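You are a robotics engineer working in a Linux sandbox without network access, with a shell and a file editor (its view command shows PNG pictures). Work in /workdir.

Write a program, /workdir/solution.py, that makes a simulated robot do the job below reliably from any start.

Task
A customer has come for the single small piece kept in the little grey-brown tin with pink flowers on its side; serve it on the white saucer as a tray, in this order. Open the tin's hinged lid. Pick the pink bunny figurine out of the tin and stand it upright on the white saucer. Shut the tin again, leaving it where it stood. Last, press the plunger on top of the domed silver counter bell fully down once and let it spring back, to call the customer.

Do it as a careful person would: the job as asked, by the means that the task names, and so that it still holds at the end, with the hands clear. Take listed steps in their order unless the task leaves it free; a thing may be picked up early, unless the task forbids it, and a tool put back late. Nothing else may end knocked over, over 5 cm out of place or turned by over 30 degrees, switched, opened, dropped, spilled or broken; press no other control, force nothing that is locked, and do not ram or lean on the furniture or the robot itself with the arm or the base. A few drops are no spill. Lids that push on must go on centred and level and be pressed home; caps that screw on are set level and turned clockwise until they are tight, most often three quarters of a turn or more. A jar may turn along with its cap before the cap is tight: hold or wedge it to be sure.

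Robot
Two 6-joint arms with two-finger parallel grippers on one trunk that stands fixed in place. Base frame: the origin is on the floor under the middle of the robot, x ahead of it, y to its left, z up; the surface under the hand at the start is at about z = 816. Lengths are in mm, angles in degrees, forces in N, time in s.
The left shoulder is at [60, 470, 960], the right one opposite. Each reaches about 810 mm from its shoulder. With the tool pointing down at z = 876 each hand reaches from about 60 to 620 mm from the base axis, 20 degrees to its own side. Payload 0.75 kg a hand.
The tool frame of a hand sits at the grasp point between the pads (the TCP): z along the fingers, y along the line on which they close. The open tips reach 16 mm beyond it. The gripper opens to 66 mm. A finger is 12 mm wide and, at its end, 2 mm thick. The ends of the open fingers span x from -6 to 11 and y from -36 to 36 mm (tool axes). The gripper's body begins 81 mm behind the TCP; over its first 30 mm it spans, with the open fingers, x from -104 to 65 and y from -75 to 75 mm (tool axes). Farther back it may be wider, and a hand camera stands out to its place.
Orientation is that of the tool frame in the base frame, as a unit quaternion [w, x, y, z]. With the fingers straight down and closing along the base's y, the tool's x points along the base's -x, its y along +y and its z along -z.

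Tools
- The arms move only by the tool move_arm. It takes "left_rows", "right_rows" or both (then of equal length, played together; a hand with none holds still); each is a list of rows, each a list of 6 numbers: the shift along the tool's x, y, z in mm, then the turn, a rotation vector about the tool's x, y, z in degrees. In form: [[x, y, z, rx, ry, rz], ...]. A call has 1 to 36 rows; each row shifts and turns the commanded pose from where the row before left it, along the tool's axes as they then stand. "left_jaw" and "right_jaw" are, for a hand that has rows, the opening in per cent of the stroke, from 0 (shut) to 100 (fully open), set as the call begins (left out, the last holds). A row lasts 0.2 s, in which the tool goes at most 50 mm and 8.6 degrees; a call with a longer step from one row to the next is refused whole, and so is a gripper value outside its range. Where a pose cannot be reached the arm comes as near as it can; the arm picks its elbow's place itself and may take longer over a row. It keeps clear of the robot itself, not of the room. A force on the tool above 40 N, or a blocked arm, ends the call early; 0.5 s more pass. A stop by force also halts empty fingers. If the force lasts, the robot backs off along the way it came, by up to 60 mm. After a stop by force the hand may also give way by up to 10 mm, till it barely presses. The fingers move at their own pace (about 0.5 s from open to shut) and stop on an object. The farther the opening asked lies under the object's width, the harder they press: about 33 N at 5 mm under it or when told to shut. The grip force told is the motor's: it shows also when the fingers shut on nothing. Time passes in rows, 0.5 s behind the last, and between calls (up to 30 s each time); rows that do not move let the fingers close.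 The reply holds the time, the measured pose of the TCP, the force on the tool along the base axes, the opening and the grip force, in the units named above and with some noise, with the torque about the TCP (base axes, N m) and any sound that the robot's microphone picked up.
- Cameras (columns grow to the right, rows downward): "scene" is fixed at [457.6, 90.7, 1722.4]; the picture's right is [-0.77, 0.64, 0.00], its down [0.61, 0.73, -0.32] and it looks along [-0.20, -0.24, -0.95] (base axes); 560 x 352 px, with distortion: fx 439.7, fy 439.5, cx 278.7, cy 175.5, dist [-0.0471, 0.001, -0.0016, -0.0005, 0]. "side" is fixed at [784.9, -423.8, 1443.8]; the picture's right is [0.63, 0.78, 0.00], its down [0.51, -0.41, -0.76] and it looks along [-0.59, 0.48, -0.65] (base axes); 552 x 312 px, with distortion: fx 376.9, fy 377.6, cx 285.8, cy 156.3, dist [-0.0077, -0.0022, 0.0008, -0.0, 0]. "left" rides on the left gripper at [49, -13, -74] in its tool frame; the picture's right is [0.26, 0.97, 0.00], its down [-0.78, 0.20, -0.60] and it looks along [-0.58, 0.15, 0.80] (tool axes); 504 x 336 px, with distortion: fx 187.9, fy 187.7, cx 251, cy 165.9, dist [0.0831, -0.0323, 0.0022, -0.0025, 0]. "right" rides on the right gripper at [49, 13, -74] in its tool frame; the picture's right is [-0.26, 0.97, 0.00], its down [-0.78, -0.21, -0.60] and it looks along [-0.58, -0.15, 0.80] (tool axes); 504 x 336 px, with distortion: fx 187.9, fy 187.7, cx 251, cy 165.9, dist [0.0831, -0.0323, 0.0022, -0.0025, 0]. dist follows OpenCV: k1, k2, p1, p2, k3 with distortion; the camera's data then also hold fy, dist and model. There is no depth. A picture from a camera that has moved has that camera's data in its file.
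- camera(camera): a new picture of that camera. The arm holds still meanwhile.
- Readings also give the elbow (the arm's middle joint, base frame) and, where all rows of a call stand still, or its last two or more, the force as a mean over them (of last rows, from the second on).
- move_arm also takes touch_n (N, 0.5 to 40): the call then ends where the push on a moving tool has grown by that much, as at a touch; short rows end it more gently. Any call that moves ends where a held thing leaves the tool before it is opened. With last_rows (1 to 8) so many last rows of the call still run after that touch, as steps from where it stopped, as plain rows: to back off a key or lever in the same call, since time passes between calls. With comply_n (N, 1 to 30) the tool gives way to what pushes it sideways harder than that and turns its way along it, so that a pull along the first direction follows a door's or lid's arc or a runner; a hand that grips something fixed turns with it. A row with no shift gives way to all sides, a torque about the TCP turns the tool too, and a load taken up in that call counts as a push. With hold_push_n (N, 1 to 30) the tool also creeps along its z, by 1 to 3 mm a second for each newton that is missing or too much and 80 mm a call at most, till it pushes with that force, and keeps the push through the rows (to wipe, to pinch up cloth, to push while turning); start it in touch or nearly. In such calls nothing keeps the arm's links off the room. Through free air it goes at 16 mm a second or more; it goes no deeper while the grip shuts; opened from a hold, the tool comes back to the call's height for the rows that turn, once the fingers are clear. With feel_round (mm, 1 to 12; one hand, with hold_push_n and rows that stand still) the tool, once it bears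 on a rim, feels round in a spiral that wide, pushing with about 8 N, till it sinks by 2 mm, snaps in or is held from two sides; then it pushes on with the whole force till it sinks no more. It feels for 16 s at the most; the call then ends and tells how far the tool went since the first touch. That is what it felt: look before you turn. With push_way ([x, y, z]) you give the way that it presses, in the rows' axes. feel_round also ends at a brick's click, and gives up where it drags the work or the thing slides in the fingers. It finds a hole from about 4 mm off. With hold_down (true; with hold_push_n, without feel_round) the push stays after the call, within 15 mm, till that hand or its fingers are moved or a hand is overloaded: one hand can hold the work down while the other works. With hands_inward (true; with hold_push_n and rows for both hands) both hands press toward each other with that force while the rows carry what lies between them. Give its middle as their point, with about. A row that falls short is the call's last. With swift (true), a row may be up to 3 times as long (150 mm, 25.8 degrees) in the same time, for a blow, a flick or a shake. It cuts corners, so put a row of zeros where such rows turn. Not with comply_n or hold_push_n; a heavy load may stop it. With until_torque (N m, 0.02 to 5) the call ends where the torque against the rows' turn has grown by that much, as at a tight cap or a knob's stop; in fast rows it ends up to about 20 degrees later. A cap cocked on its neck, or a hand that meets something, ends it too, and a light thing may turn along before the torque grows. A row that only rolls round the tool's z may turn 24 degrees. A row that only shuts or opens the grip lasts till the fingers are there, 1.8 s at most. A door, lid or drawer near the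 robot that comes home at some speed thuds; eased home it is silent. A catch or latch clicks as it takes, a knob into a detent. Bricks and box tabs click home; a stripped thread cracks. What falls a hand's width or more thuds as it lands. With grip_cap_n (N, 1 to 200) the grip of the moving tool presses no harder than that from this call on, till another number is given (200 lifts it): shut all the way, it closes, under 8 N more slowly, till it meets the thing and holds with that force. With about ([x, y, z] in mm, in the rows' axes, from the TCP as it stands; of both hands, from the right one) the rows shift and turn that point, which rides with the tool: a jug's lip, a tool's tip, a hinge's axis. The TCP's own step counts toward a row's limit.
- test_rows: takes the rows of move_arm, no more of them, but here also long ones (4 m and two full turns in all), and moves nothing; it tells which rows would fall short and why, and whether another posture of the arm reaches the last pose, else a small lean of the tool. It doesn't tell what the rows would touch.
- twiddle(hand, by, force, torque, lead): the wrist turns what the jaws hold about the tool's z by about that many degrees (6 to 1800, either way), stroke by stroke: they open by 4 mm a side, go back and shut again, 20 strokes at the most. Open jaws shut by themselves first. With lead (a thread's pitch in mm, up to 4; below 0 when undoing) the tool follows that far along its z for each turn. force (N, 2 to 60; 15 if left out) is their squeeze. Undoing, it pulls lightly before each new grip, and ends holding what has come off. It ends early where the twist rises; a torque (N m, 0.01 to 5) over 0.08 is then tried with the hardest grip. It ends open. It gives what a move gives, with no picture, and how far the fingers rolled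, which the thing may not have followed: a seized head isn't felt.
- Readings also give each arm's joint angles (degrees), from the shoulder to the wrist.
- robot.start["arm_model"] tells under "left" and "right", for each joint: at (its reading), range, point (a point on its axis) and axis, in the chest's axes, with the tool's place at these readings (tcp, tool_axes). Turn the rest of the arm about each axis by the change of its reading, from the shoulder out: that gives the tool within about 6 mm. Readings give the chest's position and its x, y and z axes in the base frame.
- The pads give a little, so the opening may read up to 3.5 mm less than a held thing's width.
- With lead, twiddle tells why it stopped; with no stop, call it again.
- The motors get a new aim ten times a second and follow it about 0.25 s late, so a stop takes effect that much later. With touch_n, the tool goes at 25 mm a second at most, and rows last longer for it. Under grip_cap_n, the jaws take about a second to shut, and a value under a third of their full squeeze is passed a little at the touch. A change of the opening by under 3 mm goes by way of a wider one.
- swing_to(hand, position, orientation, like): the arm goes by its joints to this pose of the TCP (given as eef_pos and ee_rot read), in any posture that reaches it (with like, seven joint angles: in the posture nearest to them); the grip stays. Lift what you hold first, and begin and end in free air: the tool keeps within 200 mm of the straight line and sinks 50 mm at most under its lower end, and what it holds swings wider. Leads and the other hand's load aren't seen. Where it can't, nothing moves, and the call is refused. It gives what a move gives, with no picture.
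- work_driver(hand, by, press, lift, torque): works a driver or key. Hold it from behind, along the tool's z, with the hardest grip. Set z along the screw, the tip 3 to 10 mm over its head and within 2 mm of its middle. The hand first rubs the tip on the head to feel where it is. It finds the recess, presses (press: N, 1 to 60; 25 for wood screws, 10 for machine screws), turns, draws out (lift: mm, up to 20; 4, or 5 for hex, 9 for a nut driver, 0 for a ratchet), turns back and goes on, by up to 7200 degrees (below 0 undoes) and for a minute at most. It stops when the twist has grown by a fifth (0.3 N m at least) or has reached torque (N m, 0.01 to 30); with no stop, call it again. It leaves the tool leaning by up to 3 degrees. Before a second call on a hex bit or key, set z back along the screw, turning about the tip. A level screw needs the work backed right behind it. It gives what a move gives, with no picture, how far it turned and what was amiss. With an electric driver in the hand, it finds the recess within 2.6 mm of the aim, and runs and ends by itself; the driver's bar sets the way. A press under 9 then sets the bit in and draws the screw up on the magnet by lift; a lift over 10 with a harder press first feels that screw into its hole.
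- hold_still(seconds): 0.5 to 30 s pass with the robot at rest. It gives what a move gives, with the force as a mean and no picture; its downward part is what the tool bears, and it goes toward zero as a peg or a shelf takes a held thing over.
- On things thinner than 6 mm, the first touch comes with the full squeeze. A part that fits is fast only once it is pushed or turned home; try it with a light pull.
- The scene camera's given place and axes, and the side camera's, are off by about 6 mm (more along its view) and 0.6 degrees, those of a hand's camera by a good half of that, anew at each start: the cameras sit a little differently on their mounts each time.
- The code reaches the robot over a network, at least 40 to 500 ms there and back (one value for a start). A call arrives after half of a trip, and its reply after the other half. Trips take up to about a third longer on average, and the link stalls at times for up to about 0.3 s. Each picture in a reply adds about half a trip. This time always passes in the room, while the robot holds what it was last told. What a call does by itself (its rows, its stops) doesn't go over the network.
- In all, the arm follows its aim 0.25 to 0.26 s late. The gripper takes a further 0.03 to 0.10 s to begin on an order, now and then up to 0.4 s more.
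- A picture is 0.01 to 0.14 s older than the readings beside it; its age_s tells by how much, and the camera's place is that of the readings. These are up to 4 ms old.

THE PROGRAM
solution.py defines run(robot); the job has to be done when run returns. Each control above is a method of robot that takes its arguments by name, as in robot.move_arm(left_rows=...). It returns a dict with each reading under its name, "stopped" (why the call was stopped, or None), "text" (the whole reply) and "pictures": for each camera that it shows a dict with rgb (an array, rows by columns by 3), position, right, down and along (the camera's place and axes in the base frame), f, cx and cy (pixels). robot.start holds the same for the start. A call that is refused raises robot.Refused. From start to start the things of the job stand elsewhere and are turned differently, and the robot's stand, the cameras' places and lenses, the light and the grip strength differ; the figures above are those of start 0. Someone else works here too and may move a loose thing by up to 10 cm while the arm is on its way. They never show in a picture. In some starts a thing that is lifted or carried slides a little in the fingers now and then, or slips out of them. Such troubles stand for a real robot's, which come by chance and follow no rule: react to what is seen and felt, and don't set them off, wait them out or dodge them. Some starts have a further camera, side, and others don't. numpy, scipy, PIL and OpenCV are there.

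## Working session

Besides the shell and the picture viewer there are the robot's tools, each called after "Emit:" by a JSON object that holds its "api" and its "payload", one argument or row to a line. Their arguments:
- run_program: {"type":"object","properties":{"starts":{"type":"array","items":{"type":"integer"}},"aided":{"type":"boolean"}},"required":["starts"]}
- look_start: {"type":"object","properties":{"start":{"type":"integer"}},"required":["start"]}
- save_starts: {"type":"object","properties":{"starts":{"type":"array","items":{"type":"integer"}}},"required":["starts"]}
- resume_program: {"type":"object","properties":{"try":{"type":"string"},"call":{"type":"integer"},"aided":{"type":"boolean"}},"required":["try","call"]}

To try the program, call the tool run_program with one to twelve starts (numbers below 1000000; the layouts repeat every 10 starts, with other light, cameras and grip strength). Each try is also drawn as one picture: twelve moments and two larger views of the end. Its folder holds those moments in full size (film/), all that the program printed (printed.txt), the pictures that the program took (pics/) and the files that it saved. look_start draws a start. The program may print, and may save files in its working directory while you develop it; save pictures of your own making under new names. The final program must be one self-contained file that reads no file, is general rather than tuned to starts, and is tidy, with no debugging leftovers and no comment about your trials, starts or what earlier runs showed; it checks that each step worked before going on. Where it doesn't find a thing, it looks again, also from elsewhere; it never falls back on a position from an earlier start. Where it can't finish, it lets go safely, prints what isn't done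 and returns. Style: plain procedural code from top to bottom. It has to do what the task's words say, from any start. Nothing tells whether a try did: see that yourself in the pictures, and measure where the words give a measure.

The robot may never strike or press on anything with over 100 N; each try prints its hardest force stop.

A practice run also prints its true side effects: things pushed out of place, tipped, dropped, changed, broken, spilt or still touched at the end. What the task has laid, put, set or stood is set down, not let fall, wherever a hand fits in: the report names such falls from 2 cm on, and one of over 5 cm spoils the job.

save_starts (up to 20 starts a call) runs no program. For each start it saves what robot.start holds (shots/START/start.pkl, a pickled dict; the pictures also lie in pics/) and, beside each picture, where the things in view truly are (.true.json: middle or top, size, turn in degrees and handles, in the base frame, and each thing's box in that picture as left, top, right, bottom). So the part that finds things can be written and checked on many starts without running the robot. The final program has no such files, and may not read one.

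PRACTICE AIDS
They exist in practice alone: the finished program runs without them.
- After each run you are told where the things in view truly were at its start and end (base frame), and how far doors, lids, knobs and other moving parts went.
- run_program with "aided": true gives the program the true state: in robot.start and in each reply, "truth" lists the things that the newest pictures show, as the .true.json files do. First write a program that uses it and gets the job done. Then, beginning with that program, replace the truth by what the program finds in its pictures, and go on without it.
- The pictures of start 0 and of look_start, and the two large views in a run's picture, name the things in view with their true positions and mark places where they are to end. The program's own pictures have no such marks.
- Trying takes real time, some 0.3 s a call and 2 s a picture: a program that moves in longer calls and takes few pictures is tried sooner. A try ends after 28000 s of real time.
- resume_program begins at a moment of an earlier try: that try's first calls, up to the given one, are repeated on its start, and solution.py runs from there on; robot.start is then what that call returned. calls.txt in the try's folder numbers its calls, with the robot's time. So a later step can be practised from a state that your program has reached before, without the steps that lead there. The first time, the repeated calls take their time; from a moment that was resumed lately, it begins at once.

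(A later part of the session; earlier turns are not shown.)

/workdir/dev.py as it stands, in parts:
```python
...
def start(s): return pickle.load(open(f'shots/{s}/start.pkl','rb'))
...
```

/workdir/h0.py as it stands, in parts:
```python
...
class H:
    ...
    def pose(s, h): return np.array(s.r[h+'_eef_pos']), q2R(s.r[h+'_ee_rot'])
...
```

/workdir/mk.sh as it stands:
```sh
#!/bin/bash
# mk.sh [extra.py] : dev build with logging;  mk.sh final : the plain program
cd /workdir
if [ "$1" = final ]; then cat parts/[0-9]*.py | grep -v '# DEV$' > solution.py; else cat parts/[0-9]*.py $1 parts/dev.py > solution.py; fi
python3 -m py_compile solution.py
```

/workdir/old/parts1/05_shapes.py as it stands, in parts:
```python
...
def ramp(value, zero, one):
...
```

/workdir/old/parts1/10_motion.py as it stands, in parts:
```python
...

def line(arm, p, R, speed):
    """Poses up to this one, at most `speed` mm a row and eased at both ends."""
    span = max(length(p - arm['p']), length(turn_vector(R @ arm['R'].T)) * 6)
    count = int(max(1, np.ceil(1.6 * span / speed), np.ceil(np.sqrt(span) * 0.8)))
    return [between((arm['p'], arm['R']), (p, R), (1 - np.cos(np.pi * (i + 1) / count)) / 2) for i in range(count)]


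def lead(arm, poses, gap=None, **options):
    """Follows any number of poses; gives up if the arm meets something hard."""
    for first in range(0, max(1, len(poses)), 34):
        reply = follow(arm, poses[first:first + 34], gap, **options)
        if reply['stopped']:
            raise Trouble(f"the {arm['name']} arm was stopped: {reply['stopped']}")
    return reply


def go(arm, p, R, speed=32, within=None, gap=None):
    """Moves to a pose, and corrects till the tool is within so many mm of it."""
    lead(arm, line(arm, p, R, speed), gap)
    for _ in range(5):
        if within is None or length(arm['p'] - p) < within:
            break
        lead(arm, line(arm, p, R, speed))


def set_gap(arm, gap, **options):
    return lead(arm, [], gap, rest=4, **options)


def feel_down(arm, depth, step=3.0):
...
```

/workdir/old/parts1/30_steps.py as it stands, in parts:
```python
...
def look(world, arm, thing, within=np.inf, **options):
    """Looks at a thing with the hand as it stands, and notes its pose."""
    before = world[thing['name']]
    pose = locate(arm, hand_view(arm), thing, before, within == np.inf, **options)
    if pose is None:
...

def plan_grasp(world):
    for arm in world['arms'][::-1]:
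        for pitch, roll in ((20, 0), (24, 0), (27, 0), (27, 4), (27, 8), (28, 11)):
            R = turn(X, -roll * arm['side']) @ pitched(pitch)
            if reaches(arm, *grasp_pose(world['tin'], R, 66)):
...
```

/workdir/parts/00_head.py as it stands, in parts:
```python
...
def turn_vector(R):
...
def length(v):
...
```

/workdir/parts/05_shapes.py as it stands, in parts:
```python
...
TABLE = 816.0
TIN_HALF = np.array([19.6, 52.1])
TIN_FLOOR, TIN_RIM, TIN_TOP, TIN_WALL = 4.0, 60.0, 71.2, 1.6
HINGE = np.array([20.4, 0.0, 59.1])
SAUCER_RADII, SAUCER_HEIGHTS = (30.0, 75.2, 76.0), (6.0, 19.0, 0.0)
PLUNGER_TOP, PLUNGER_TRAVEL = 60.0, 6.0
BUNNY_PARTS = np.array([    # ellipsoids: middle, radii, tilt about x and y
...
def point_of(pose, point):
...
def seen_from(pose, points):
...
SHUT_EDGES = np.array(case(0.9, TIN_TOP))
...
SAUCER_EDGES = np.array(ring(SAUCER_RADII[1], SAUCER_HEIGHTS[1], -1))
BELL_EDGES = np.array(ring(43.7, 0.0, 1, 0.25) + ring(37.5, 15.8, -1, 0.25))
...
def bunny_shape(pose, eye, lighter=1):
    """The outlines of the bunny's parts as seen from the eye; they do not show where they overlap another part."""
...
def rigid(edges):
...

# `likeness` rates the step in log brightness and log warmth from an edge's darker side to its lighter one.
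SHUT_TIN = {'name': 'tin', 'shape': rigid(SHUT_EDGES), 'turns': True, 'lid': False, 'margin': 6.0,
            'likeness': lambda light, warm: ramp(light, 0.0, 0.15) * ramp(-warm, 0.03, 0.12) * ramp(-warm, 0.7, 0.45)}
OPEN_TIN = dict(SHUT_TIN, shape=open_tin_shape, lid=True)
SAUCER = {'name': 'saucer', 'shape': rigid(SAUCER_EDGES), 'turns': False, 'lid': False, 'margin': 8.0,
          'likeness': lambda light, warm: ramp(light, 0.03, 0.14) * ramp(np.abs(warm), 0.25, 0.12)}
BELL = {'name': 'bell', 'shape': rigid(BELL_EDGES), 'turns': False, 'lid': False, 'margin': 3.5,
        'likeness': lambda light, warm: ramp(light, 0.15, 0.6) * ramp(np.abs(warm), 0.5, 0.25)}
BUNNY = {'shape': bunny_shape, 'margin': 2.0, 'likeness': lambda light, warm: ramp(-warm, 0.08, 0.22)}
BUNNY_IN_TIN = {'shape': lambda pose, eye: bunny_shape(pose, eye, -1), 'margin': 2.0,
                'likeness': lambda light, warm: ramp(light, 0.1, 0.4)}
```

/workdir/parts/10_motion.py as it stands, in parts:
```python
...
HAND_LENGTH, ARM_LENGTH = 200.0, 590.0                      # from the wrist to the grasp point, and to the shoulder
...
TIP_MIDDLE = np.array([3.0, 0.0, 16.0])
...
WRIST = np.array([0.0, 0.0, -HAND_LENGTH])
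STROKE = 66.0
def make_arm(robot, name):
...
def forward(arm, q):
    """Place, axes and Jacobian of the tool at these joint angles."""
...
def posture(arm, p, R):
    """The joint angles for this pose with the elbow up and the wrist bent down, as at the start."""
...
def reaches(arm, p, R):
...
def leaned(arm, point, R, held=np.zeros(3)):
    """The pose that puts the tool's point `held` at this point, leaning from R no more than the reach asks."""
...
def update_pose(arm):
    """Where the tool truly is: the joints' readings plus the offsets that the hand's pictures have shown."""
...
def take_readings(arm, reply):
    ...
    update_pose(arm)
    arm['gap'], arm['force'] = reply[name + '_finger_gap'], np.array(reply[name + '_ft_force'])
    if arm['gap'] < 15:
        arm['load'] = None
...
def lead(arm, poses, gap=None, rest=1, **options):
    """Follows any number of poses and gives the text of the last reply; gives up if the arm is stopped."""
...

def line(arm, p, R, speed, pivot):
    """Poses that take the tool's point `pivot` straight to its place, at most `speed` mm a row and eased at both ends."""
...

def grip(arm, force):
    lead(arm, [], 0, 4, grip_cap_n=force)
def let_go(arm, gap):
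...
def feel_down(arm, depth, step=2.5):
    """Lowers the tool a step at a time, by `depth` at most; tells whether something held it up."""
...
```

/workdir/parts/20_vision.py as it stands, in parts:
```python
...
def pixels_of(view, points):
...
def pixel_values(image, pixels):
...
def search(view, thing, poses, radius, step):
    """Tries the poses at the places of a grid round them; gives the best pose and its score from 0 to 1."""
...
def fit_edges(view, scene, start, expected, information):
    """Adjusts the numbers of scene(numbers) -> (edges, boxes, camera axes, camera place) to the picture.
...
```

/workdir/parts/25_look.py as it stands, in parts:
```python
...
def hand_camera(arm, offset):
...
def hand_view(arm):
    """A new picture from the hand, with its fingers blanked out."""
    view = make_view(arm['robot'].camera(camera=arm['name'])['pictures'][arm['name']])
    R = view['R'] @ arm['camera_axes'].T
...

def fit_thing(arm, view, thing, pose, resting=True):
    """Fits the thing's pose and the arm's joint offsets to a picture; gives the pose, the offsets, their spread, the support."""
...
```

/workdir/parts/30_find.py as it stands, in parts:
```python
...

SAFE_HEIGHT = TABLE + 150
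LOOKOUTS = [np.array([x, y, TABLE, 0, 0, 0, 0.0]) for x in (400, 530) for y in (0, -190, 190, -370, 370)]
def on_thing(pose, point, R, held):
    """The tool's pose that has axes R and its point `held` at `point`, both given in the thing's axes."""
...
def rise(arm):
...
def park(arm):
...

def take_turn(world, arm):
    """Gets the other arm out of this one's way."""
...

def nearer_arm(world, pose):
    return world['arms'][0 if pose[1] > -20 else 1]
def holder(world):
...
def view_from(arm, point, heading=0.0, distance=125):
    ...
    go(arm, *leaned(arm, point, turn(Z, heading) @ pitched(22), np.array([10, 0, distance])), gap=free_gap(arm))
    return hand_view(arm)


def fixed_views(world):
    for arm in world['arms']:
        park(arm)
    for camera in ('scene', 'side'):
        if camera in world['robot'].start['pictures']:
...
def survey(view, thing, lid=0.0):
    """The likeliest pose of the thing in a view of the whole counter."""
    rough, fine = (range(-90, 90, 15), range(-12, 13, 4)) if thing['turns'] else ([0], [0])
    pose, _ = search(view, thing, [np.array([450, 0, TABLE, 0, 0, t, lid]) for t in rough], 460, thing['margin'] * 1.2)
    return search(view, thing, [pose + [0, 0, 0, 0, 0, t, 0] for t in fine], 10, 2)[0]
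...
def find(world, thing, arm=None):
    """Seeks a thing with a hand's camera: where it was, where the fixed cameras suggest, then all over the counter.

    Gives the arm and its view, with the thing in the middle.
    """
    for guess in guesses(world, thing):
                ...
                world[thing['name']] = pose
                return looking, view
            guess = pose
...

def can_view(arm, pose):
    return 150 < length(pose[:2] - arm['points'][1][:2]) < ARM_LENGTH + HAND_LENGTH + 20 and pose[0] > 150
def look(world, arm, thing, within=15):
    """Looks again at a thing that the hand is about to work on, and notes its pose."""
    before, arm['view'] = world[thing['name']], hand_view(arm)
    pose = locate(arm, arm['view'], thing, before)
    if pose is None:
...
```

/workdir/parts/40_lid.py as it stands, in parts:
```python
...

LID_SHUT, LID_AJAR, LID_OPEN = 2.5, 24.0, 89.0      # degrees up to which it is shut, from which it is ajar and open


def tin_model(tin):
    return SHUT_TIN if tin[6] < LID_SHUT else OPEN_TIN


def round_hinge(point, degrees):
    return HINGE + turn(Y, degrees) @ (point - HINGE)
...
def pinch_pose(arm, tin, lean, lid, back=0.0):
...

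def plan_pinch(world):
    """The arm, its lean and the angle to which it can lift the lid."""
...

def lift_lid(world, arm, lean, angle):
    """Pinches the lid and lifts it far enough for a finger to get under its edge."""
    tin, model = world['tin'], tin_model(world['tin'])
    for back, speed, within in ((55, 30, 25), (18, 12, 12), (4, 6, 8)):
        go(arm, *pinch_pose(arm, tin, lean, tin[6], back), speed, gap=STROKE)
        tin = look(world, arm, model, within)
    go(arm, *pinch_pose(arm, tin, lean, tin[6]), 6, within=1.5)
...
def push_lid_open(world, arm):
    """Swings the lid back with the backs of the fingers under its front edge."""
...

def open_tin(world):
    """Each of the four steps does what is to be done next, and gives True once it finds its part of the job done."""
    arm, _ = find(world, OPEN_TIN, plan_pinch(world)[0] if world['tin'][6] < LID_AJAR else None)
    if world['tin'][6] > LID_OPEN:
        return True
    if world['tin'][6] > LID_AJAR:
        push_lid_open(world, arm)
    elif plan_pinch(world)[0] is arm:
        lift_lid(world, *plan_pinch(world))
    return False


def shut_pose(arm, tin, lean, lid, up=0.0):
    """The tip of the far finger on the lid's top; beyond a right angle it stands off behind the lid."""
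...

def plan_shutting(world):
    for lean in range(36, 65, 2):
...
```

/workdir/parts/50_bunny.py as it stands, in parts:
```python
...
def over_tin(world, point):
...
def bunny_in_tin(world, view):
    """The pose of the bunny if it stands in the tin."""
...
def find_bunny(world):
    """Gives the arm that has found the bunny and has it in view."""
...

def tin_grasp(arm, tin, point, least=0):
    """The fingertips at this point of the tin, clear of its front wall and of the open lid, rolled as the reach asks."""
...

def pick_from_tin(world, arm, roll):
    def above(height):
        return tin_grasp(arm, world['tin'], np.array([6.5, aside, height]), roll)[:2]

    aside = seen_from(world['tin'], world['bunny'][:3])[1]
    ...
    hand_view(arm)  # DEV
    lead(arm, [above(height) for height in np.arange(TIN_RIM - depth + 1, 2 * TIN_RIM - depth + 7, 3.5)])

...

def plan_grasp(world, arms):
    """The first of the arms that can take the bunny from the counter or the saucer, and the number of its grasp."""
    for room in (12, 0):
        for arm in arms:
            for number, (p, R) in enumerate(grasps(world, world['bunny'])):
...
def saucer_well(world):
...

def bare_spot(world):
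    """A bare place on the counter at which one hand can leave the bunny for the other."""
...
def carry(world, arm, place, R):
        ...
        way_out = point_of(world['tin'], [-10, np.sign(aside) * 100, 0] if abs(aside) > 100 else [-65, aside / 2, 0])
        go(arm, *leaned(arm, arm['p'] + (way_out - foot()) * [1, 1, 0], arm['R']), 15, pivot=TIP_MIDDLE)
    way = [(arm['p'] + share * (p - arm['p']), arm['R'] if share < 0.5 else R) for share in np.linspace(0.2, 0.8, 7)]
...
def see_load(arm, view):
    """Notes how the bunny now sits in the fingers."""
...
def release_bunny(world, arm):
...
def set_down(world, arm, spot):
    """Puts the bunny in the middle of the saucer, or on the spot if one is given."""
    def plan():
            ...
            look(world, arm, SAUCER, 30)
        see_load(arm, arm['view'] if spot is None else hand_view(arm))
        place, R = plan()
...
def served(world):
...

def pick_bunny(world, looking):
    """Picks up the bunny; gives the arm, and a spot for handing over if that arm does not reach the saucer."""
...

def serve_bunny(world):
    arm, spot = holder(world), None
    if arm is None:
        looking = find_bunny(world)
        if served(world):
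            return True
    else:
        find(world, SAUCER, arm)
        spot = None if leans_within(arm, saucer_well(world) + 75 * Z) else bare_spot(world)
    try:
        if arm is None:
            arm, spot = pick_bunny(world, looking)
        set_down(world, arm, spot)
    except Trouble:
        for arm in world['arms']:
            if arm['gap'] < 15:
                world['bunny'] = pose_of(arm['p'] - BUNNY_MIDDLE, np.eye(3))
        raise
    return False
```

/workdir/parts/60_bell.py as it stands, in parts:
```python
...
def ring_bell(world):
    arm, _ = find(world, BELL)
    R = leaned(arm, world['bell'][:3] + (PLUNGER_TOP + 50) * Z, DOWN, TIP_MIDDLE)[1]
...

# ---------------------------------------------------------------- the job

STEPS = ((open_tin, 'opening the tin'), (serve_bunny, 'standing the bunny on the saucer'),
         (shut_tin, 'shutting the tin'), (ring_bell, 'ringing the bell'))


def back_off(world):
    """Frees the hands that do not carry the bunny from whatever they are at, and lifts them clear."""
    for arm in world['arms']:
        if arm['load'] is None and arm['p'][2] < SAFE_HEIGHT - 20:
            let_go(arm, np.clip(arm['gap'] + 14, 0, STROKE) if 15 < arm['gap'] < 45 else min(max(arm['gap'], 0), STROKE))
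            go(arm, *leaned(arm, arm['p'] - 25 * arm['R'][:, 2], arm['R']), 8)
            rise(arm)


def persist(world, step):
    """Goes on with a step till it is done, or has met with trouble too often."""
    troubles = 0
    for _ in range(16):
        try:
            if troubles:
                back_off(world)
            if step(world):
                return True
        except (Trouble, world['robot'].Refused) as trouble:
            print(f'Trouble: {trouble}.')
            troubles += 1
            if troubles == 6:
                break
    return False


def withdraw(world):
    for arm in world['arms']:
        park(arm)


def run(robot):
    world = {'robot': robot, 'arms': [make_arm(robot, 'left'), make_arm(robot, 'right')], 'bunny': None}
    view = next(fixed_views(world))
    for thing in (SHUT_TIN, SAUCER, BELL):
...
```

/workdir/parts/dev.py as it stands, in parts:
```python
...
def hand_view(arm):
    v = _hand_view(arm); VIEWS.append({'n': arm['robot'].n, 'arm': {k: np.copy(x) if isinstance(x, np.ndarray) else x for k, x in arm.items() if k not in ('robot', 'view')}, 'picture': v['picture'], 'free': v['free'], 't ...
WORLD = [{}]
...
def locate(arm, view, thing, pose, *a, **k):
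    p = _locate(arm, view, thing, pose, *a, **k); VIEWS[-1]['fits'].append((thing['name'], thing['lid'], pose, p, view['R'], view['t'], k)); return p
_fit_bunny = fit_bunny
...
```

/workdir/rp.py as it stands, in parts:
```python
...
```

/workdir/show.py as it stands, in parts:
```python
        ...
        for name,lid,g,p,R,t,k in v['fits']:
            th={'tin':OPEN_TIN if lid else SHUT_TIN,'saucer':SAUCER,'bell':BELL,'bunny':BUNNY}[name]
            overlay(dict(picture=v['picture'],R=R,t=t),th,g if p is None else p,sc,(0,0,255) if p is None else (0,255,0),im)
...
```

```bash
cd /workdir && python3 - <<'EOF'
import re
def sub(f,a,b,n=1):
    s=open('parts/'+f).read(); assert s.count(a)>=1,(f,a); open('parts/'+f,'w').write(s.replace(a,b) if n==0 else s.replace(a,b,n))
s=open('parts/10_motion.py').read()
i=s.index('def line('); j=s.index('def grip(')
s=s[:i]+'''def line(arm, p, R, speed):
    """Poses that take the tool straight to its place, at most `speed` mm a row and eased at both ends.

    Where the wrist would get out of reach on the way, the line bends toward the shoulder.
    """
    now, goal, shoulder = arm['q'] + arm['offset'], posture(arm, p, R), arm['points'][1]
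    reach = max(ARM_LENGTH, length(arm['p'] + arm['R'] @ WRIST - shoulder), length(p + R @ WRIST - shoulder))
    span = max(length(p - arm['p']), length(turn_vector(R @ arm['R'].T)) * 6, np.abs(goal - now)[3:].max() * 5)
    count = int(max(1, np.ceil(1.6 * span / speed), np.ceil(np.sqrt(span) * 0.8)))
    poses = []
    for share in (1 - np.cos(np.pi * np.arange(1, count + 1) / count)) / 2:
        place, turned = arm['p'] + share * (p - arm['p']), forward(arm, now + share * (goal - now))[1]
        wrist = place + turned @ WRIST - shoulder
        beyond = max(0, 1 - np.sqrt(reach ** 2 - wrist[2] ** 2) / length(wrist[:2]))
        poses.append((place - beyond * wrist * [1, 1, 0], turned))
    return poses


def go(arm, p, R, speed=30, within=np.inf, gap=None):
    """Moves to a pose, and corrects till the tool is within so many mm of it."""
    heard = lead(arm, line(arm, p, R, speed), gap)
    for _ in range(4):
        if length(arm['p'] - p) < within:
            break
        lead(arm, line(arm, p, R, speed))
    return heard


'''+s[j:]
open('parts/10_motion.py','w').write(s)
sub('50_bunny.py',', pivot=TIP_MIDDLE','',0)
sub('30_find.py','SAFE_HEIGHT = TABLE + 150','SAFE_HEIGHT = TABLE + 160')

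s=open('parts/25_look.py').read()
i=s.index('def fit_thing(')
s=s[:i]+'''def fit_thing(arm, view, thing, pose, lid_spread, resting):
    """Fits the thing's pose and the arm's joint offsets to a picture; gives the pose, the offsets, their spread, the support."""
    shape = model_at(thing, pose[6])['shape']
    spread = np.array([15, 15, *((0.7, 0.3, 0.3) if resting else (5, 5, 5)), 10, lid_spread])
    information = np.diag(np.r_[np.zeros(6), 1 / spread ** 2])
    information[:6, :6] = arm['information']
    expected = np.r_[arm['offset'], pose[:2], TABLE, 0, 0, pose[5:]]
    numbers, total, support = fit_edges(view, lambda n: (*shape(n[6:], view['t']), *hand_camera(arm, n[:6])),
                                        np.r_[arm['offset'], pose], expected, information)
    surprise = (numbers - expected) @ information @ (numbers - expected)
    overturn = max(0, -3 - numbers[12], numbers[12] - 103)
    return numbers[6:], numbers[:6], np.linalg.inv(total)[:6, :6], support - 0.01 * max(0, surprise - 12) - 0.02 * overturn


def locate(arm, view, thing, pose, widely=False, resting=True):
    """The thing's pose in this view, sought near the given pose or also farther round; None if it is not there."""
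    def fits_from(start):
        held = fit_thing(arm, view, thing, start, 0.2, resting)
        return [held] + [fit_thing(arm, view, thing, s, 8, resting) for s in (start, held[0]) if start[6] > LID_SHUT]

    def merit(fit):
        return fit[3] - 0.0005 * abs(fit[0][6] - pose[6]) - 0.0003 * length(fit[0][:2] - pose[:2])

    best = max(fits_from(pose), key=merit)
    lids = (0, 8, 20, 35, 55, 75, 98) if thing is TIN and widely else (pose[6],)
    for enough, radius, step, turns in ((0.96, 24, 4, (-6, 0, 6)), (0.85, 140, 6, range(-45, 46, 15)))[:1 + widely]:
        for lid in lids if best[3] < enough else ():
            poses = [np.r_[pose[:2], TABLE, 0, 0, pose[5] + t, lid] for t in (turns if thing is TIN else [0])]
            best = max([best] + fits_from(search(view, model_at(thing, lid), poses, radius, step)[0]), key=merit)
    found, offset, spread, support = best
    print('   seen', thing['name'], np.round(found, 1), 'support %.2f' % support, 'offset', np.round(offset, 1))  # DEV
    if support < 0.7:
        return None
    arm['offset'], arm['information'] = offset, np.linalg.inv(spread + 0.1 ** 2 * np.eye(6))
    update_pose(arm)
    view['R'], view['t'] = hand_camera(arm, offset)
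    return found
'''
open('parts/25_look.py','w').write(s)

s=open('parts/05_shapes.py').read()
i=s.index('# `likeness` rates')
s=s[:i]+'''# `likeness` rates the step in log brightness and log warmth from an edge's darker side to its lighter one.
TIN = {'name': 'tin', 'shape': rigid(SHUT_EDGES), 'margin': 6.0,
       'likeness': lambda light, warm: ramp(light, 0.0, 0.15) * ramp(-warm, 0.03, 0.12) * ramp(-warm, 0.7, 0.45)}
SAUCER = {'name': 'saucer', 'shape': rigid(SAUCER_EDGES), 'margin': 8.0,
          'likeness': lambda light, warm: ramp(light, 0.03, 0.14) * ramp(np.abs(warm), 0.25, 0.12)}
BELL = {'name': 'bell', 'shape': rigid(BELL_EDGES), 'margin': 3.5,
        'likeness': lambda light, warm: ramp(light, 0.15, 0.6) * ramp(np.abs(warm), 0.5, 0.25)}
BUNNY = {'shape': bunny_shape, 'margin': 2.0, 'likeness': lambda light, warm: ramp(-warm, 0.08, 0.22)}
BUNNY_IN_TIN = {'shape': lambda pose, eye: bunny_shape(pose, eye, -1), 'margin': 2.0,
                'likeness': lambda light, warm: ramp(light, 0.1, 0.4)}


def model_at(thing, lid):
    return dict(thing, shape=open_tin_shape) if lid > LID_SHUT else thing
'''
s=s.replace("HINGE = np.array([20.4, 0.0, 59.1])\n","HINGE = np.array([20.4, 0.0, 59.1])\nLID_SHUT, LID_AJAR, LID_OPEN = 2.5, 24.0, 89.0      # degrees up to which it is shut, from which it is ajar and open\n")
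open('parts/05_shapes.py','w').write(s)
sub('30_find.py',"if thing['turns'] else ([0], [0])","if thing is TIN else ([0], [0])")
sub('30_find.py',"    pose, _ = search(view, thing, [np.array([450","    thing = model_at(thing, lid)\n    pose, _ = search(view, thing, [np.array([450")
sub('40_lid.py','''LID_SHUT, LID_AJAR, LID_OPEN = 2.5, 24.0, 89.0      # degrees up to which it is shut, from which it is ajar and open


def tin_model(tin):
    return SHUT_TIN if tin[6] < LID_SHUT else OPEN_TIN


''','')
sub('40_lid.py',"    tin, model = world['tin'], tin_model(world['tin'])\n","    tin = world['tin']\n")
sub('40_lid.py',"look(world, arm, model, within)","look(world, arm, TIN, within)")
for f in ('40_lid.py','50_bunny.py'): sub(f,'OPEN_TIN','TIN',0)
sub('60_bell.py','SHUT_TIN','TIN',0)
sub('dev.py',"(thing['name'], thing['lid'], pose","(thing['name'], None, pose")
EOF
sed -i "s/th={'tin':OPEN_TIN if lid else SHUT_TIN,'saucer':SAUCER,'bell':BELL,'bunny':BUNNY}\[name\]/th=model_at({'tin':TIN,'saucer':SAUCER,'bell':BELL,'bunny':BUNNY}[name],(g if p is None else p)[6])/" show.py
cat > tv5.py <<'EOF'
from rp import *
import io,contextlib
# tv5.py run:start[:from-to] ... : replays the tin fits
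for a in sys.argv[1:]:
    run,st,*r=a.split(':'); lo,hi=map(int,r[0].split('-')) if r else (0,9999)
    for v in views(run,st):
        for name,lid,g,p,R,t,k in v['fits']:
            if name!='tin' or not lo<=v['n']<=hi: continue
            arm,view=revive(v); t0=time.time(); f=io.StringIO()
            with contextlib.redirect_stdout(f): q=locate(arm,view,TIN,g,**k)
            T=v['truth'].get('floral tin lid',{}).get('now'); sup=f.getvalue().split('support')[1].split()[0]
            bad=q is None or (T is not None and abs(q[6]-T)>3)
            if bad or os.environ.get('ALL'): print(a,v['n'],'W' if k.get('widely') else '-','true',T,'guess %.0f'%g[6],'old',None if p is None else p[6].round(),'new',None if q is None else q[[0,1,5,6]].round(1),sup,'%.1fs'%(time.time()-t0))
EOF
ALL=1 python3 tv5.py 013:0:0-160 013:1:0-100
```

```text
013:0:0-160 5 W true -0.0 guess 0 old 17.0 new [419.3 -50.   -0.3   0. ] 1.00 0.1s
013:0:0-160 7 - true -0.0 guess 17 old 24.0 new [416.1 -44.    1.5  22.5] 0.91 0.6s
013:0:0-160 9 - true -0.0 guess 24 old None new None 0.67 0.6s
013:0:0-160 15 W true -0.0 guess 24 old 17.0 new [420.1 -50.5   0.8   0. ] 1.00 2.4s
013:0:0-160 18 - true -0.0 guess 17 old 24.0 new [413.3 -32.2   2.3  24.2] 0.79 0.6s
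013:0:0-160 20 - true -0.0 guess 24 old 12.0 new [415.6 -34.3   1.8  12.5] 0.71 0.6s
013:0:0-160 22 - true -0.0 guess 12 old 1.0 new [414.7 -46.9   1.9   1.5] 0.91 0.6s
013:0:0-160 29 W true -0.0 guess 1 old 12.0 new [414.6 -49.    2.5   1.4] 1.00 0.1s
013:0:0-160 32 - true -0.0 guess 12 old 18.0 new [413.9 -44.3   2.1  10.8] 0.94 0.6s
013:0:0-160 34 - true -0.0 guess 18 old 2.0 new [414.5 -45.2   1.6   2.2] 0.89 0.6s
013:0:0-160 36 - true -0.0 guess 2 old 3.0 new [413.4 -47.2   2.    2.2] 0.92 0.2s
013:0:0-160 42 - true 13.0 guess 15 old 11.0 new [413.1 -45.4   2.4  11.5] 0.93 0.6s
013:0:0-160 52 W true 40.4 guess 42 old 40.0 new [415.4 -50.8   3.6  40.2] 0.89 2.4s
013:0:0-160 54 - true 40.4 guess 40 old 40.0 new [414.  -49.5   3.7  40.2] 0.94 0.6s
013:0:0-160 62 W true 100.0 guess 96 old 99.0 new [414.5 -49.9   3.8  96.1] 0.99 0.3s
013:0:0-160 64 W true 100.0 guess 99 old 100.0 new [414.9 -49.7   3.7  99.2] 0.99 0.3s
013:0:0-160 66 - true 100.0 guess 100 old None new [414.  -50.1   3.6  99.7] 0.99 0.3s
013:0:0-160 72 W true 100.0 guess 100 old 100.0 new [415.  -49.3   3.6  99.7] 0.99 0.3s
013:0:0-160 74 - true 100.0 guess 100 old 101.0 new [414.1 -49.5   3.6  99.7] 0.99 0.3s
013:0:0-160 78 - true 100.0 guess 101 old 111.0 new [413.3 -49.5   3.5 100.7] 0.99 0.3s
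013:0:0-160 107 W true 100.0 guess 111 old 100.0 new [414.5 -75.    4.2 100. ] 0.99 2.7s
013:0:0-160 110 W true 100.0 guess 100 old 100.0 new [414.4 -70.    5.4  99.9] 0.99 0.3s
013:0:0-160 113 W true 100.0 guess 100 old 100.0 new [414.4 -73.7   4.3  99.9] 0.99 0.5s
013:0:0-160 116 W true 100.0 guess 100 old 99.0 new [414.3 -70.5   5.5  99.6] 0.99 0.5s
013:0:0-160 119 W true 100.0 guess 99 old 100.0 new [414.5 -73.2   4.5  99.5] 0.99 0.5s
013:0:0-160 121 - true 100.0 guess 100 old 97.0 new [409.8 -69.2   5.2  99.8] 1.00 0.5s
013:0:0-160 136 W true -0.0 guess 0 old 13.0 new [413.8 -72.8   4.6   0. ] 1.00 0.1s
013:0:0-160 138 - true -0.0 guess 13 old 5.0 new [410.3 -69.3   4.5   5.2] 0.90 0.7s
013:0:0-160 153 W true -0.0 guess 0 old 13.0 new [413.9 -72.6   5.2   0. ] 1.00 0.1s
013:0:0-160 155 - true -0.0 guess 13 old 6.0 new [410.  -68.1   4.7   5.9] 0.90 0.6s
013:1:0-100 5 W true -0.0 guess 0 old 10.0 new [471.4  49.3   0.6   0. ] 0.96 3.0s
013:1:0-100 8 - true -0.0 guess 10 old 2.0 new [473.2  47.9   1.9   1.5] 1.00 0.4s
013:1:0-100 10 - true -0.0 guess 2 old 1.0 new [474.4  48.2   1.1   1.5] 1.00 0.1s
013:1:0-100 12 - true -0.0 guess 1 old -0.0 new [475.3  46.8   1.3   0.7] 0.99 0.1s
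013:1:0-100 16 - true 13.8 guess 12 old 13.0 new [475.2  47.9   1.3  11.6] 0.90 0.7s
013:1:0-100 23 W true 17.6 guess 36 old 17.0 new [475.1  44.2   0.4  16.9] 0.90 3.1s
013:1:0-100 25 - true 17.6 guess 17 old 15.0 new [476.1  50.2   1.3  16.9] 1.00 0.3s
013:1:0-100 27 - true 17.6 guess 15 old 15.0 new [476.1  51.7   1.4  15.2] 0.91 0.8s
013:1:0-100 29 - true 17.6 guess 15 old 16.0 new [475.9  50.8   1.2  15.6] 0.91 0.8s
013:1:0-100 34 - true 29.9 guess 28 old 29.0 new [476.4  51.9   0.9  28.8] 0.94 0.6s
013:1:0-100 41 W true 19.1 guess 36 old 34.0 new [475.8  49.3   0.1  19.8] 0.90 2.6s
013:1:0-100 43 - true 19.1 guess 34 old 35.0 new [470.8  49.   -0.3  35.4] 0.88 0.7s
013:1:0-100 49 W true 0.8 guess 96 old 14.0 new [483.4  50.8   1.7   0. ] 0.99 2.9s
013:1:0-100 52 - true 0.8 guess 14 old 3.0 new [485.2  55.1   2.9   2.8] 1.00 0.3s
013:1:0-100 54 - true 0.8 guess 3 old 1.0 new [483.9  56.9   2.6   0.9] 1.00 0.3s
013:1:0-100 56 - true 0.8 guess 1 old 0.0 new [484.2  57.3   3.    0.9] 0.99 0.1s
013:1:0-100 60 - true 13.4 guess 12 old 12.0 new [485.7  55.8   3.   11.6] 0.92 0.8s
013:1:0-100 67 W true 19.6 guess 36 old 19.0 new [482.5  54.6   1.1  19.9] 0.91 3.3s
013:1:0-100 69 - true 19.6 guess 19 old 17.0 new [484.8  58.    2.7  19.1] 1.00 0.3s
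013:1:0-100 71 - true 19.6 guess 17 old 18.0 new [483.8  57.9   2.1  18.4] 0.93 0.8s
013:1:0-100 73 - true 19.6 guess 18 old 18.0 new [484.1  58.6   2.4  18.4] 0.93 0.7s
013:1:0-100 77 - true 36.7 guess 30 old 32.0 new [494.1  60.    2.5  36. ] 0.90 0.9s
013:1:0-100 84 W true 17.5 guess 36 old 17.0 new [486.9  55.5   1.7  19.8] 0.91 3.7s
013:1:0-100 86 - true 17.5 guess 17 old 22.0 new [489.6  59.    2.9  17. ] 1.00 0.5s
013:1:0-100 88 - true 17.5 guess 22 old 17.0 new [489.2  59.8   2.7  17.5] 0.93 0.9s
013:1:0-100 90 - true 17.5 guess 17 old 17.0 new [489.6  59.6   2.9  17.1] 0.93 0.6s
013:1:0-100 94 - true 30.3 guess 29 old 30.0 new [491.8  60.7   1.9  29.9] 0.93 0.7s
```

```bash
cd /workdir && cat > z8.py <<'EOF'
from rp import *
import io,contextlib
for run,st in [('013',0),('013',1),('010',0),('011',3),('011',5),('011',7),('011',6),('011',1)]:
    try: V=views(run,st)
    except Exception as e: print(run,st,e); continue
    c=0
    for v in V:
        for f in v['fits']:
            name,lid,g,p,R,t=f[:6]; k=f[6] if len(f)>6 else {}
            T=v['truth'].get('floral tin lid',{}).get('now')
            if name!='tin' or T is None or T>20 or p is None: continue
            eye=seen_from(p,t)
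            if eye[0]>-40 or abs(eye[1])>50: continue
            c+=1
            if c>5 and T<.5: continue
            arm,view=revive(v)
            q,off,_,sup=fit_thing(arm,view,TIN,search(view,TIN,[np.r_[p[:6],0]],16,2)[0],.2,True); view['R'],view['t']=hand_camera(arm,off)
            spots = np.array([[point_of(q, [-TIN_HALF[0], y, z]) for y in range(-40, 41, 5)] for z in TIN_RIM + np.arange(-6, 9,1.5)])
            light = np.median(pixel_values(view['tone'], pixels_of(view, spots))[..., 0], 1)
            print(run,st,v['n'],T,'%.2f'%sup,eye.round(),(light-light[0]).round(2))
EOF
python3 z8.py 2>&1 | cut -c1-150
```

```text
013 0 5 -0.0 1.00 [-121.    7.  213.] [ 0.   -0.   -0.01  0.    0.02 -0.02 -0.07 -0.08 -0.06 -0.04]
013 0 15 -0.0 1.00 [-122.   20.  210.] [ 0.   -0.   -0.   -0.    0.01  0.   -0.06 -0.09 -0.07 -0.04]
013 0 29 -0.0 1.00 [-116.   19.  214.] [ 0.   -0.01 -0.02 -0.03 -0.01 -0.02 -0.06 -0.07 -0.05 -0.03]
013 0 136 -0.0 1.00 [-123.   12.  212.] [ 0.   -0.01 -0.02 -0.02 -0.   -0.05 -0.11 -0.12 -0.08 -0.06]
013 0 153 -0.0 1.00 [-126.   11.  211.] [ 0.   -0.   -0.02 -0.02 -0.01 -0.04 -0.11 -0.12 -0.08 -0.05]
013 1 5 -0.0 0.96 [-106.  -30.  216.] [ 0.   -0.01 -0.04 -0.05 -0.02  0.01 -0.01 -0.05 -0.06 -0.07]
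013 1 23 17.6 0.89 [-112.   -9.  211.] [ 0.    0.02 -0.   -0.19 -0.62 -1.63 -1.85 -1.85 -1.89 -1.81]
013 1 41 19.1 0.89 [-115.  -11.  215.] [ 0.    0.01 -0.   -0.16 -0.58 -1.16 -1.57 -1.64 -1.7  -1.71]
013 1 43 19.1 0.95 [-143.  -12.  117.] [ 0.   -0.   -0.01  0.04  0.11 -0.44 -1.13 -1.14 -1.15 -1.17]
013 1 49 0.8 0.99 [-122.   -7.  217.] [ 0.   -0.01 -0.02 -0.05 -0.09 -0.12 -0.11 -0.1  -0.09 -0.08]
013 1 67 19.6 0.88 [-109.  -11.  212.] [ 0.    0.02  0.01 -0.11 -0.48 -1.03 -1.39 -1.68 -1.79 -1.8 ]
013 1 84 17.5 0.91 [-114.   -8.  212.] [ 0.    0.01  0.02 -0.06 -0.44 -1.15 -1.66 -1.77 -1.73 -1.79]
013 1 101 16.1 0.91 [-109.  -13.  212.] [ 0.    0.    0.02 -0.07 -0.38 -0.87 -1.38 -1.51 -1.74 -1.81]
013 1 119 19.6 0.90 [-105.  -12.  213.] [ 0.    0.    0.02 -0.08 -0.42 -0.92 -1.1  -1.07 -1.32 -1.54]
013 1 157 19.3 0.90 [-108.  -14.  216.] [ 0.    0.    0.02 -0.02 -0.32 -0.8  -1.11 -1.29 -1.36 -1.39]
010 0 5 -0.0 1.00 [-131.    0.  198.] [ 0.   -0.    0.    0.    0.   -0.06 -0.13 -0.11 -0.07 -0.03]
010 0 81 -0.0 0.97 [-153.   13.  141.] [ 0.   -0.   -0.    0.02  0.03 -0.2  -0.26 -0.17 -0.11 -0.05]
011 3 5 -0.0 1.00 [-117.   -7.  190.] [ 0.   -0.   -0.   -0.01 -0.02 -0.04 -0.11 -0.13 -0.11 -0.07]
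011 3 90 -0.0 0.98 [-137.   -6.  137.] [ 0.   -0.   -0.    0.    0.01 -0.21 -0.27 -0.18 -0.1  -0.04]
011 5 5 -0.0 1.00 [-115.  -10.  194.] [ 0.   -0.   -0.01 -0.03 -0.03 -0.06 -0.11 -0.1  -0.09 -0.08]
011 7 5 -0.0 1.00 [-130.   -6.  197.] [ 0.   -0.01 -0.03 -0.04 -0.06 -0.11 -0.14 -0.11 -0.08 -0.05]
011 6 5 -0.0 1.00 [-109.  -12.  193.] [ 0.   -0.01 -0.02 -0.02 -0.01 -0.04 -0.1  -0.11 -0.09 -0.07]
011 1 5 -0.0 1.00 [-110.  -36.  202.] [ 0.   -0.01 -0.01 -0.03 -0.02 -0.03 -0.07 -0.1  -0.11 -0.1 ]
011 1 88 -0.0 1.00 [-147.   -5.  143.] [ 0.   -0.01 -0.01  0.02  0.03 -0.25 -0.24 -0.18 -0.1  -0.04]
```

```bash
cd /workdir && python3 - <<'EOF'
def sub(f,a,b,n=1):
    s=open('parts/'+f).read(); assert s.count(a)>=1,(f,a); open('parts/'+f,'w').write(s.replace(a,b) if n==0 else s.replace(a,b,n))
def between(f,a,b,new):
    s=open('parts/'+f).read(); i=s.index(a); j=s.index(b,i) if b else len(s); open('parts/'+f,'w').write(s[:i]+new+s[j:])

sub('25_look.py','def fit_thing(','''def gapes(view, tin):
    """Whether the tin's front is in view and shows a dark gap under the lid."""
    spots = np.array([[point_of(tin, [-TIN_HALF[0], y, z]) for y in range(-40, 41, 5)] for z in TIN_RIM + np.arange(-6, 7)])
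    light = np.median(pixel_values(view['tone'], pixels_of(view, spots))[..., 0], 1)
    return seen_from(tin, view['t'])[0] < -70 and light.min() < light[0] - 0.45


def fit_thing(''')
sub('25_look.py','''    overturn = max(0, -3 - numbers[12], numbers[12] - 103)
    return numbers[6:], numbers[:6], np.linalg.inv(total)[:6, :6], support - 0.01 * max(0, surprise - 12) - 0.02 * overturn
''','''    support -= 0.01 * max(0, surprise - 12) + 0.02 * max(0, -3 - numbers[12], numbers[12] - 103)
    R, t = hand_camera(arm, numbers[:6])
    if thing is TIN and numbers[12] <= LID_SHUT and gapes(dict(view, R=R, t=t), numbers[6:]):
        support -= 0.25
    return numbers[6:], numbers[:6], np.linalg.inv(total)[:6, :6], support
''')
sub('10_motion.py',"    arm['gap'], arm['force'] = reply[name + '_finger_gap'], np.array(reply[name + '_ft_force'])\n",
 "    arm['gap'], arm['squeeze'] = reply[name + '_finger_gap'], reply[name + '_gripper_force']\n    arm['force'] = np.array(reply[name + '_ft_force'])\n")

sub('30_find.py','def nearer_arm(','''def choose(world, task, leans, fits, at_hand=None):
    """The arm that fits a task with the least lean, and that lean; the arm that is at hand is favoured."""
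    for lean, arm in sorted(((lean, arm) for lean in leans for arm in world['arms']),
                            key=lambda choice: choice[0] - 8 * (choice[1] is at_hand)):
        if fits(arm, lean):
            return arm, lean
    raise Trouble(f'no arm reaches {task}')


def nearer_arm(''')
sub('30_find.py','def can_view(','''def find_tin_for(world, plan):
    """Finds the tin with the arm that plan(world, arm at hand) -> (arm, lean) picks for it; gives the arm and its lean."""
    try:
        arm = plan(world, None)[0]
    except Trouble:
        arm = None
    arm = find(world, TIN, arm)
    planned = plan(world, arm)[0]
    return plan(world, arm if planned is arm else find(world, TIN, planned))


def can_view(''')
sub('30_find.py','''    Gives the arm and its view, with the thing in the middle.
''','''    Gives the arm, whose newest view has the thing in the middle.
''')
sub('30_find.py','return looking, view','return looking')
sub('30_find.py',"    return hand_view(arm)\n","    return hand_view(arm)\n")
sub('30_find.py',"""    before, arm['view'] = world[thing['name']], hand_view(arm)
    pose = locate(arm, arm['view'], thing, before)""","""    before = world[thing['name']]
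    pose = locate(arm, hand_view(arm), thing, before)""")
sub('25_look.py',"    view = make_view(arm['robot'].camera","    view = arm['view'] = make_view(arm['robot'].camera")

between('40_lid.py','def plan_pinch(','def lift_lid(','''def lift_angle(lean):
    return max(30, 42 - 0.7 * (lean - 40))


def plan_pinch(world, at_hand):
    def fits(arm, lean):
        return all(reaches(arm, *pinch_pose(arm, world['tin'], lean, *stage)) for stage in ((0, 55), (lift_angle(lean), 22)))

    return choose(world, 'the lid', range(40, 65, 2), fits, at_hand)


''')
sub('40_lid.py',"def lift_lid(world, arm, lean, angle):","def lift_lid(world, arm, lean):")
sub('40_lid.py',"    tin = world['tin']\n","    tin, angle = world['tin'], lift_angle(lean)\n")
between('40_lid.py','def open_tin(','def shut_pose(','''def open_tin(world):
    arm, lean = find_tin_for(world, plan_pinch)
    if world['tin'][6] > LID_OPEN:
        return True
    if world['tin'][6] > LID_AJAR:
        push_lid_open(world, arm)
    else:
        lift_lid(world, arm, lean)
    return False


''')
between('40_lid.py','def plan_shutting(',None,'''def plan_shutting(world, at_hand):
    return choose(world, 'behind the lid', range(36, 65, 2),
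                  lambda arm, lean: reaches(arm, *shut_pose(arm, world['tin'], lean, 130, 45)), at_hand)


def shut_tin(world):
    arm, lean = find_tin_for(world, plan_shutting)
    if world['tin'][6] <= LID_SHUT:
        return True
    behind = world['tin'][6] + 30
    go(arm, *shut_pose(arm, world['tin'], lean, behind, 45), gap=50)
    tin = look(world, arm, TIN, 20)
    go(arm, *shut_pose(arm, tin, lean, behind), 8, within=3)
    lead(arm, [shut_pose(arm, tin, lean, lid) for lid in np.r_[np.arange(behind, 12, -4), np.arange(12, -6, -1.2)]])
    world['tin'] = np.r_[tin[:6], 0]
    go(arm, *shut_pose(arm, tin, lean, 0, 35), 10)
    return False
''')

sub('50_bunny.py',"""            arm, view = find(world, TIN, plan_tin_grasp(world)[0])
            pose = bunny_in_tin(world, view)""","""            arm, _ = find_tin_for(world, plan_tin_grasp)
            pose = bunny_in_tin(world, arm['view'])""")
between('50_bunny.py','def tin_grasp(','def pick_from_tin(','''def tin_grasp(arm, tin, aside, height, roll):
    """The fingertips in or over the tin, clear of its front wall and of the open lid."""
    return on_thing(tin, np.array([6.5, aside, height]), turn(X, -roll * arm['side']) @ pitched(15), TIP_MIDDLE)


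def plan_tin_grasp(world, at_hand):
    """The arm that is to reach into the tin, if possible one that also reaches the saucer, and its roll."""
    def fits(arm, roll):
        return reaches(arm, *tin_grasp(arm, world['tin'], 0, 40, roll))

    for arm in world['arms']:
        rolls = [roll for roll in range(13 if arm is at_hand else 11) if fits(arm, roll)]
        if rolls and reaches_saucer(world, arm):
            return arm, rolls[0]
    return choose(world, 'into the tin', range(20), fits, at_hand)


''')
sub('50_bunny.py',"""        return tin_grasp(arm, world['tin'], np.array([6.5, aside, height]), roll)[:2]
""","""        poses = (tin_grasp(arm, world['tin'], aside, height, more) for more in range(roll, 40))
        return next((pose for pose in poses if reaches(arm, *pose)), tin_grasp(arm, world['tin'], aside, height, roll))
""")
sub('50_bunny.py',"2 * TIN_RIM - depth + 7, 3.5)","2 * TIN_RIM - depth + 24, 3.5)")
between('50_bunny.py','def pick_bunny(',None,'''def serve_bunny(world):
    arm = holder(world)
    if arm is not None:
        find(world, SAUCER, arm)
        spot = None if reaches_saucer(world, arm) else bare_spot(world)
    else:
        looking = find_bunny(world)
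        if served(world):
            return True
        in_tin = over_tin(world, world['bunny'][:3])
        arm, way = plan_tin_grasp(world, looking) if in_tin else plan_grasp(world)
        spot = None if reaches_saucer(world, arm) else bare_spot(world)
        if in_tin and (arm is not looking or spot is not None):
            find(world, TIN, arm)
    try:
        if arm['load'] is None:
            (pick_from_tin if in_tin else pick_from_counter)(world, take_turn(world, arm), way)
        set_down(world, arm, spot)
    finally:
        if arm['gap'] < 15:
            world['bunny'] = pose_of(arm['p'] - BUNNY_MIDDLE, np.eye(3))
    return False
''')
sub('50_bunny.py','def bare_spot(','''def reaches_saucer(world, arm):
    return reaches(arm, saucer_well(world) + 75 * Z, pitched(15))


def bare_spot(''')
sub('50_bunny.py','''def plan_grasp(world, arms):
    """The first of the arms that can take the bunny from the counter or the saucer, and the number of its grasp."""
    for room in (12, 0):
        for arm in arms:''','''def plan_grasp(world):
    """The arm that is to take the bunny from the counter or the saucer, and the number of its grasp."""
    for room in (12, 0):
        for arm in sorted(world['arms'], key=lambda arm: length(arm['points'][1] - world['saucer'][:3])):''')
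sub('50_bunny.py',"see_load(arm, arm['view'] if spot is None else hand_view(arm))","see_load(arm, arm['view'] if spot is None else hand_view(arm))")
sub('60_bell.py',"arm, _ = find(world, BELL)","arm = find(world, BELL)")
between('60_bell.py','# ---------------------------------------------------------------- the job',None,'''# ---------------------------------------------------------------- the job
# Each step looks how things stand and does what is next; it gives True once it finds its part of the job done.

STEPS = ((open_tin, 'opening the tin'), (serve_bunny, 'standing the bunny on the saucer'),
         (shut_tin, 'shutting the tin'), (ring_bell, 'ringing the bell'))


def back_off(world):
    """Frees the hands that do not carry the bunny from whatever they are at, and lifts them clear."""
    for arm in world['arms']:
        if arm['load'] is None:
            let_go(arm, np.clip(arm['gap'] + 14 * (arm['squeeze'] > 3), 0, STROKE))
            if arm['p'][2] < SAFE_HEIGHT - 20:
                go(arm, *leaned(arm, arm['p'] - 40 * arm['R'][:, 2], arm['R']), 8)
                rise(arm)


def attempt(world, action):
    """What the action gives, or None if it meets with trouble."""
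    try:
        return bool(action(world))
    except (Trouble, world['robot'].Refused) as trouble:
        print(f'Trouble: {trouble}.')
        return None


def persist(world, step):
    """Goes on with a step till it is done, or has met with trouble too often."""
    troubles = 0
    for _ in range(16):
        done = attempt(world, step)
        if done is None:
            troubles += 1
            attempt(world, back_off)
        if done or troubles == 8:
            break
    return done


def leave_bunny_on_counter(world):
    set_down(world, holder(world), bare_spot(world))


def leave_bunny_here(world):
    arm = holder(world)
    feel_down(arm, arm['p'][2] - TABLE)
    release_bunny(world, arm)


def run(robot):
    world = {'robot': robot, 'arms': [make_arm(robot, 'left'), make_arm(robot, 'right')], 'bunny': None}
    view = next(fixed_views(world))
    for thing in (TIN, SAUCER, BELL):
        world[thing['name']] = survey(view, thing)
    for number, (step, _) in enumerate(STEPS):
        print('==', step.__name__)  # DEV
        if not persist(world, step):
            print('Not done:', ', '.join(words for _, words in STEPS[number:]) + '.')
            break
    for action in (leave_bunny_on_counter, leave_bunny_here):
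        if holder(world) is not None:
            attempt(world, action)
    attempt(world, park_both)
''')
sub('30_find.py','''def fixed_views(world):
    for arm in world['arms']:
        park(arm)
''','''def fixed_views(world):
    park_both(world)
''')
sub('30_find.py','def take_turn(','''def park_both(world):
    for arm in world['arms']:
        park(arm)


def take_turn(''')
sub('dev.py',"if k not in ('robot', 'view')","if k not in ('robot', 'view')")
EOF
./mk.sh && python3 -m pyflakes solution.py 2>&1 | head
```

```text
python3.13: No module named pyflakes
```

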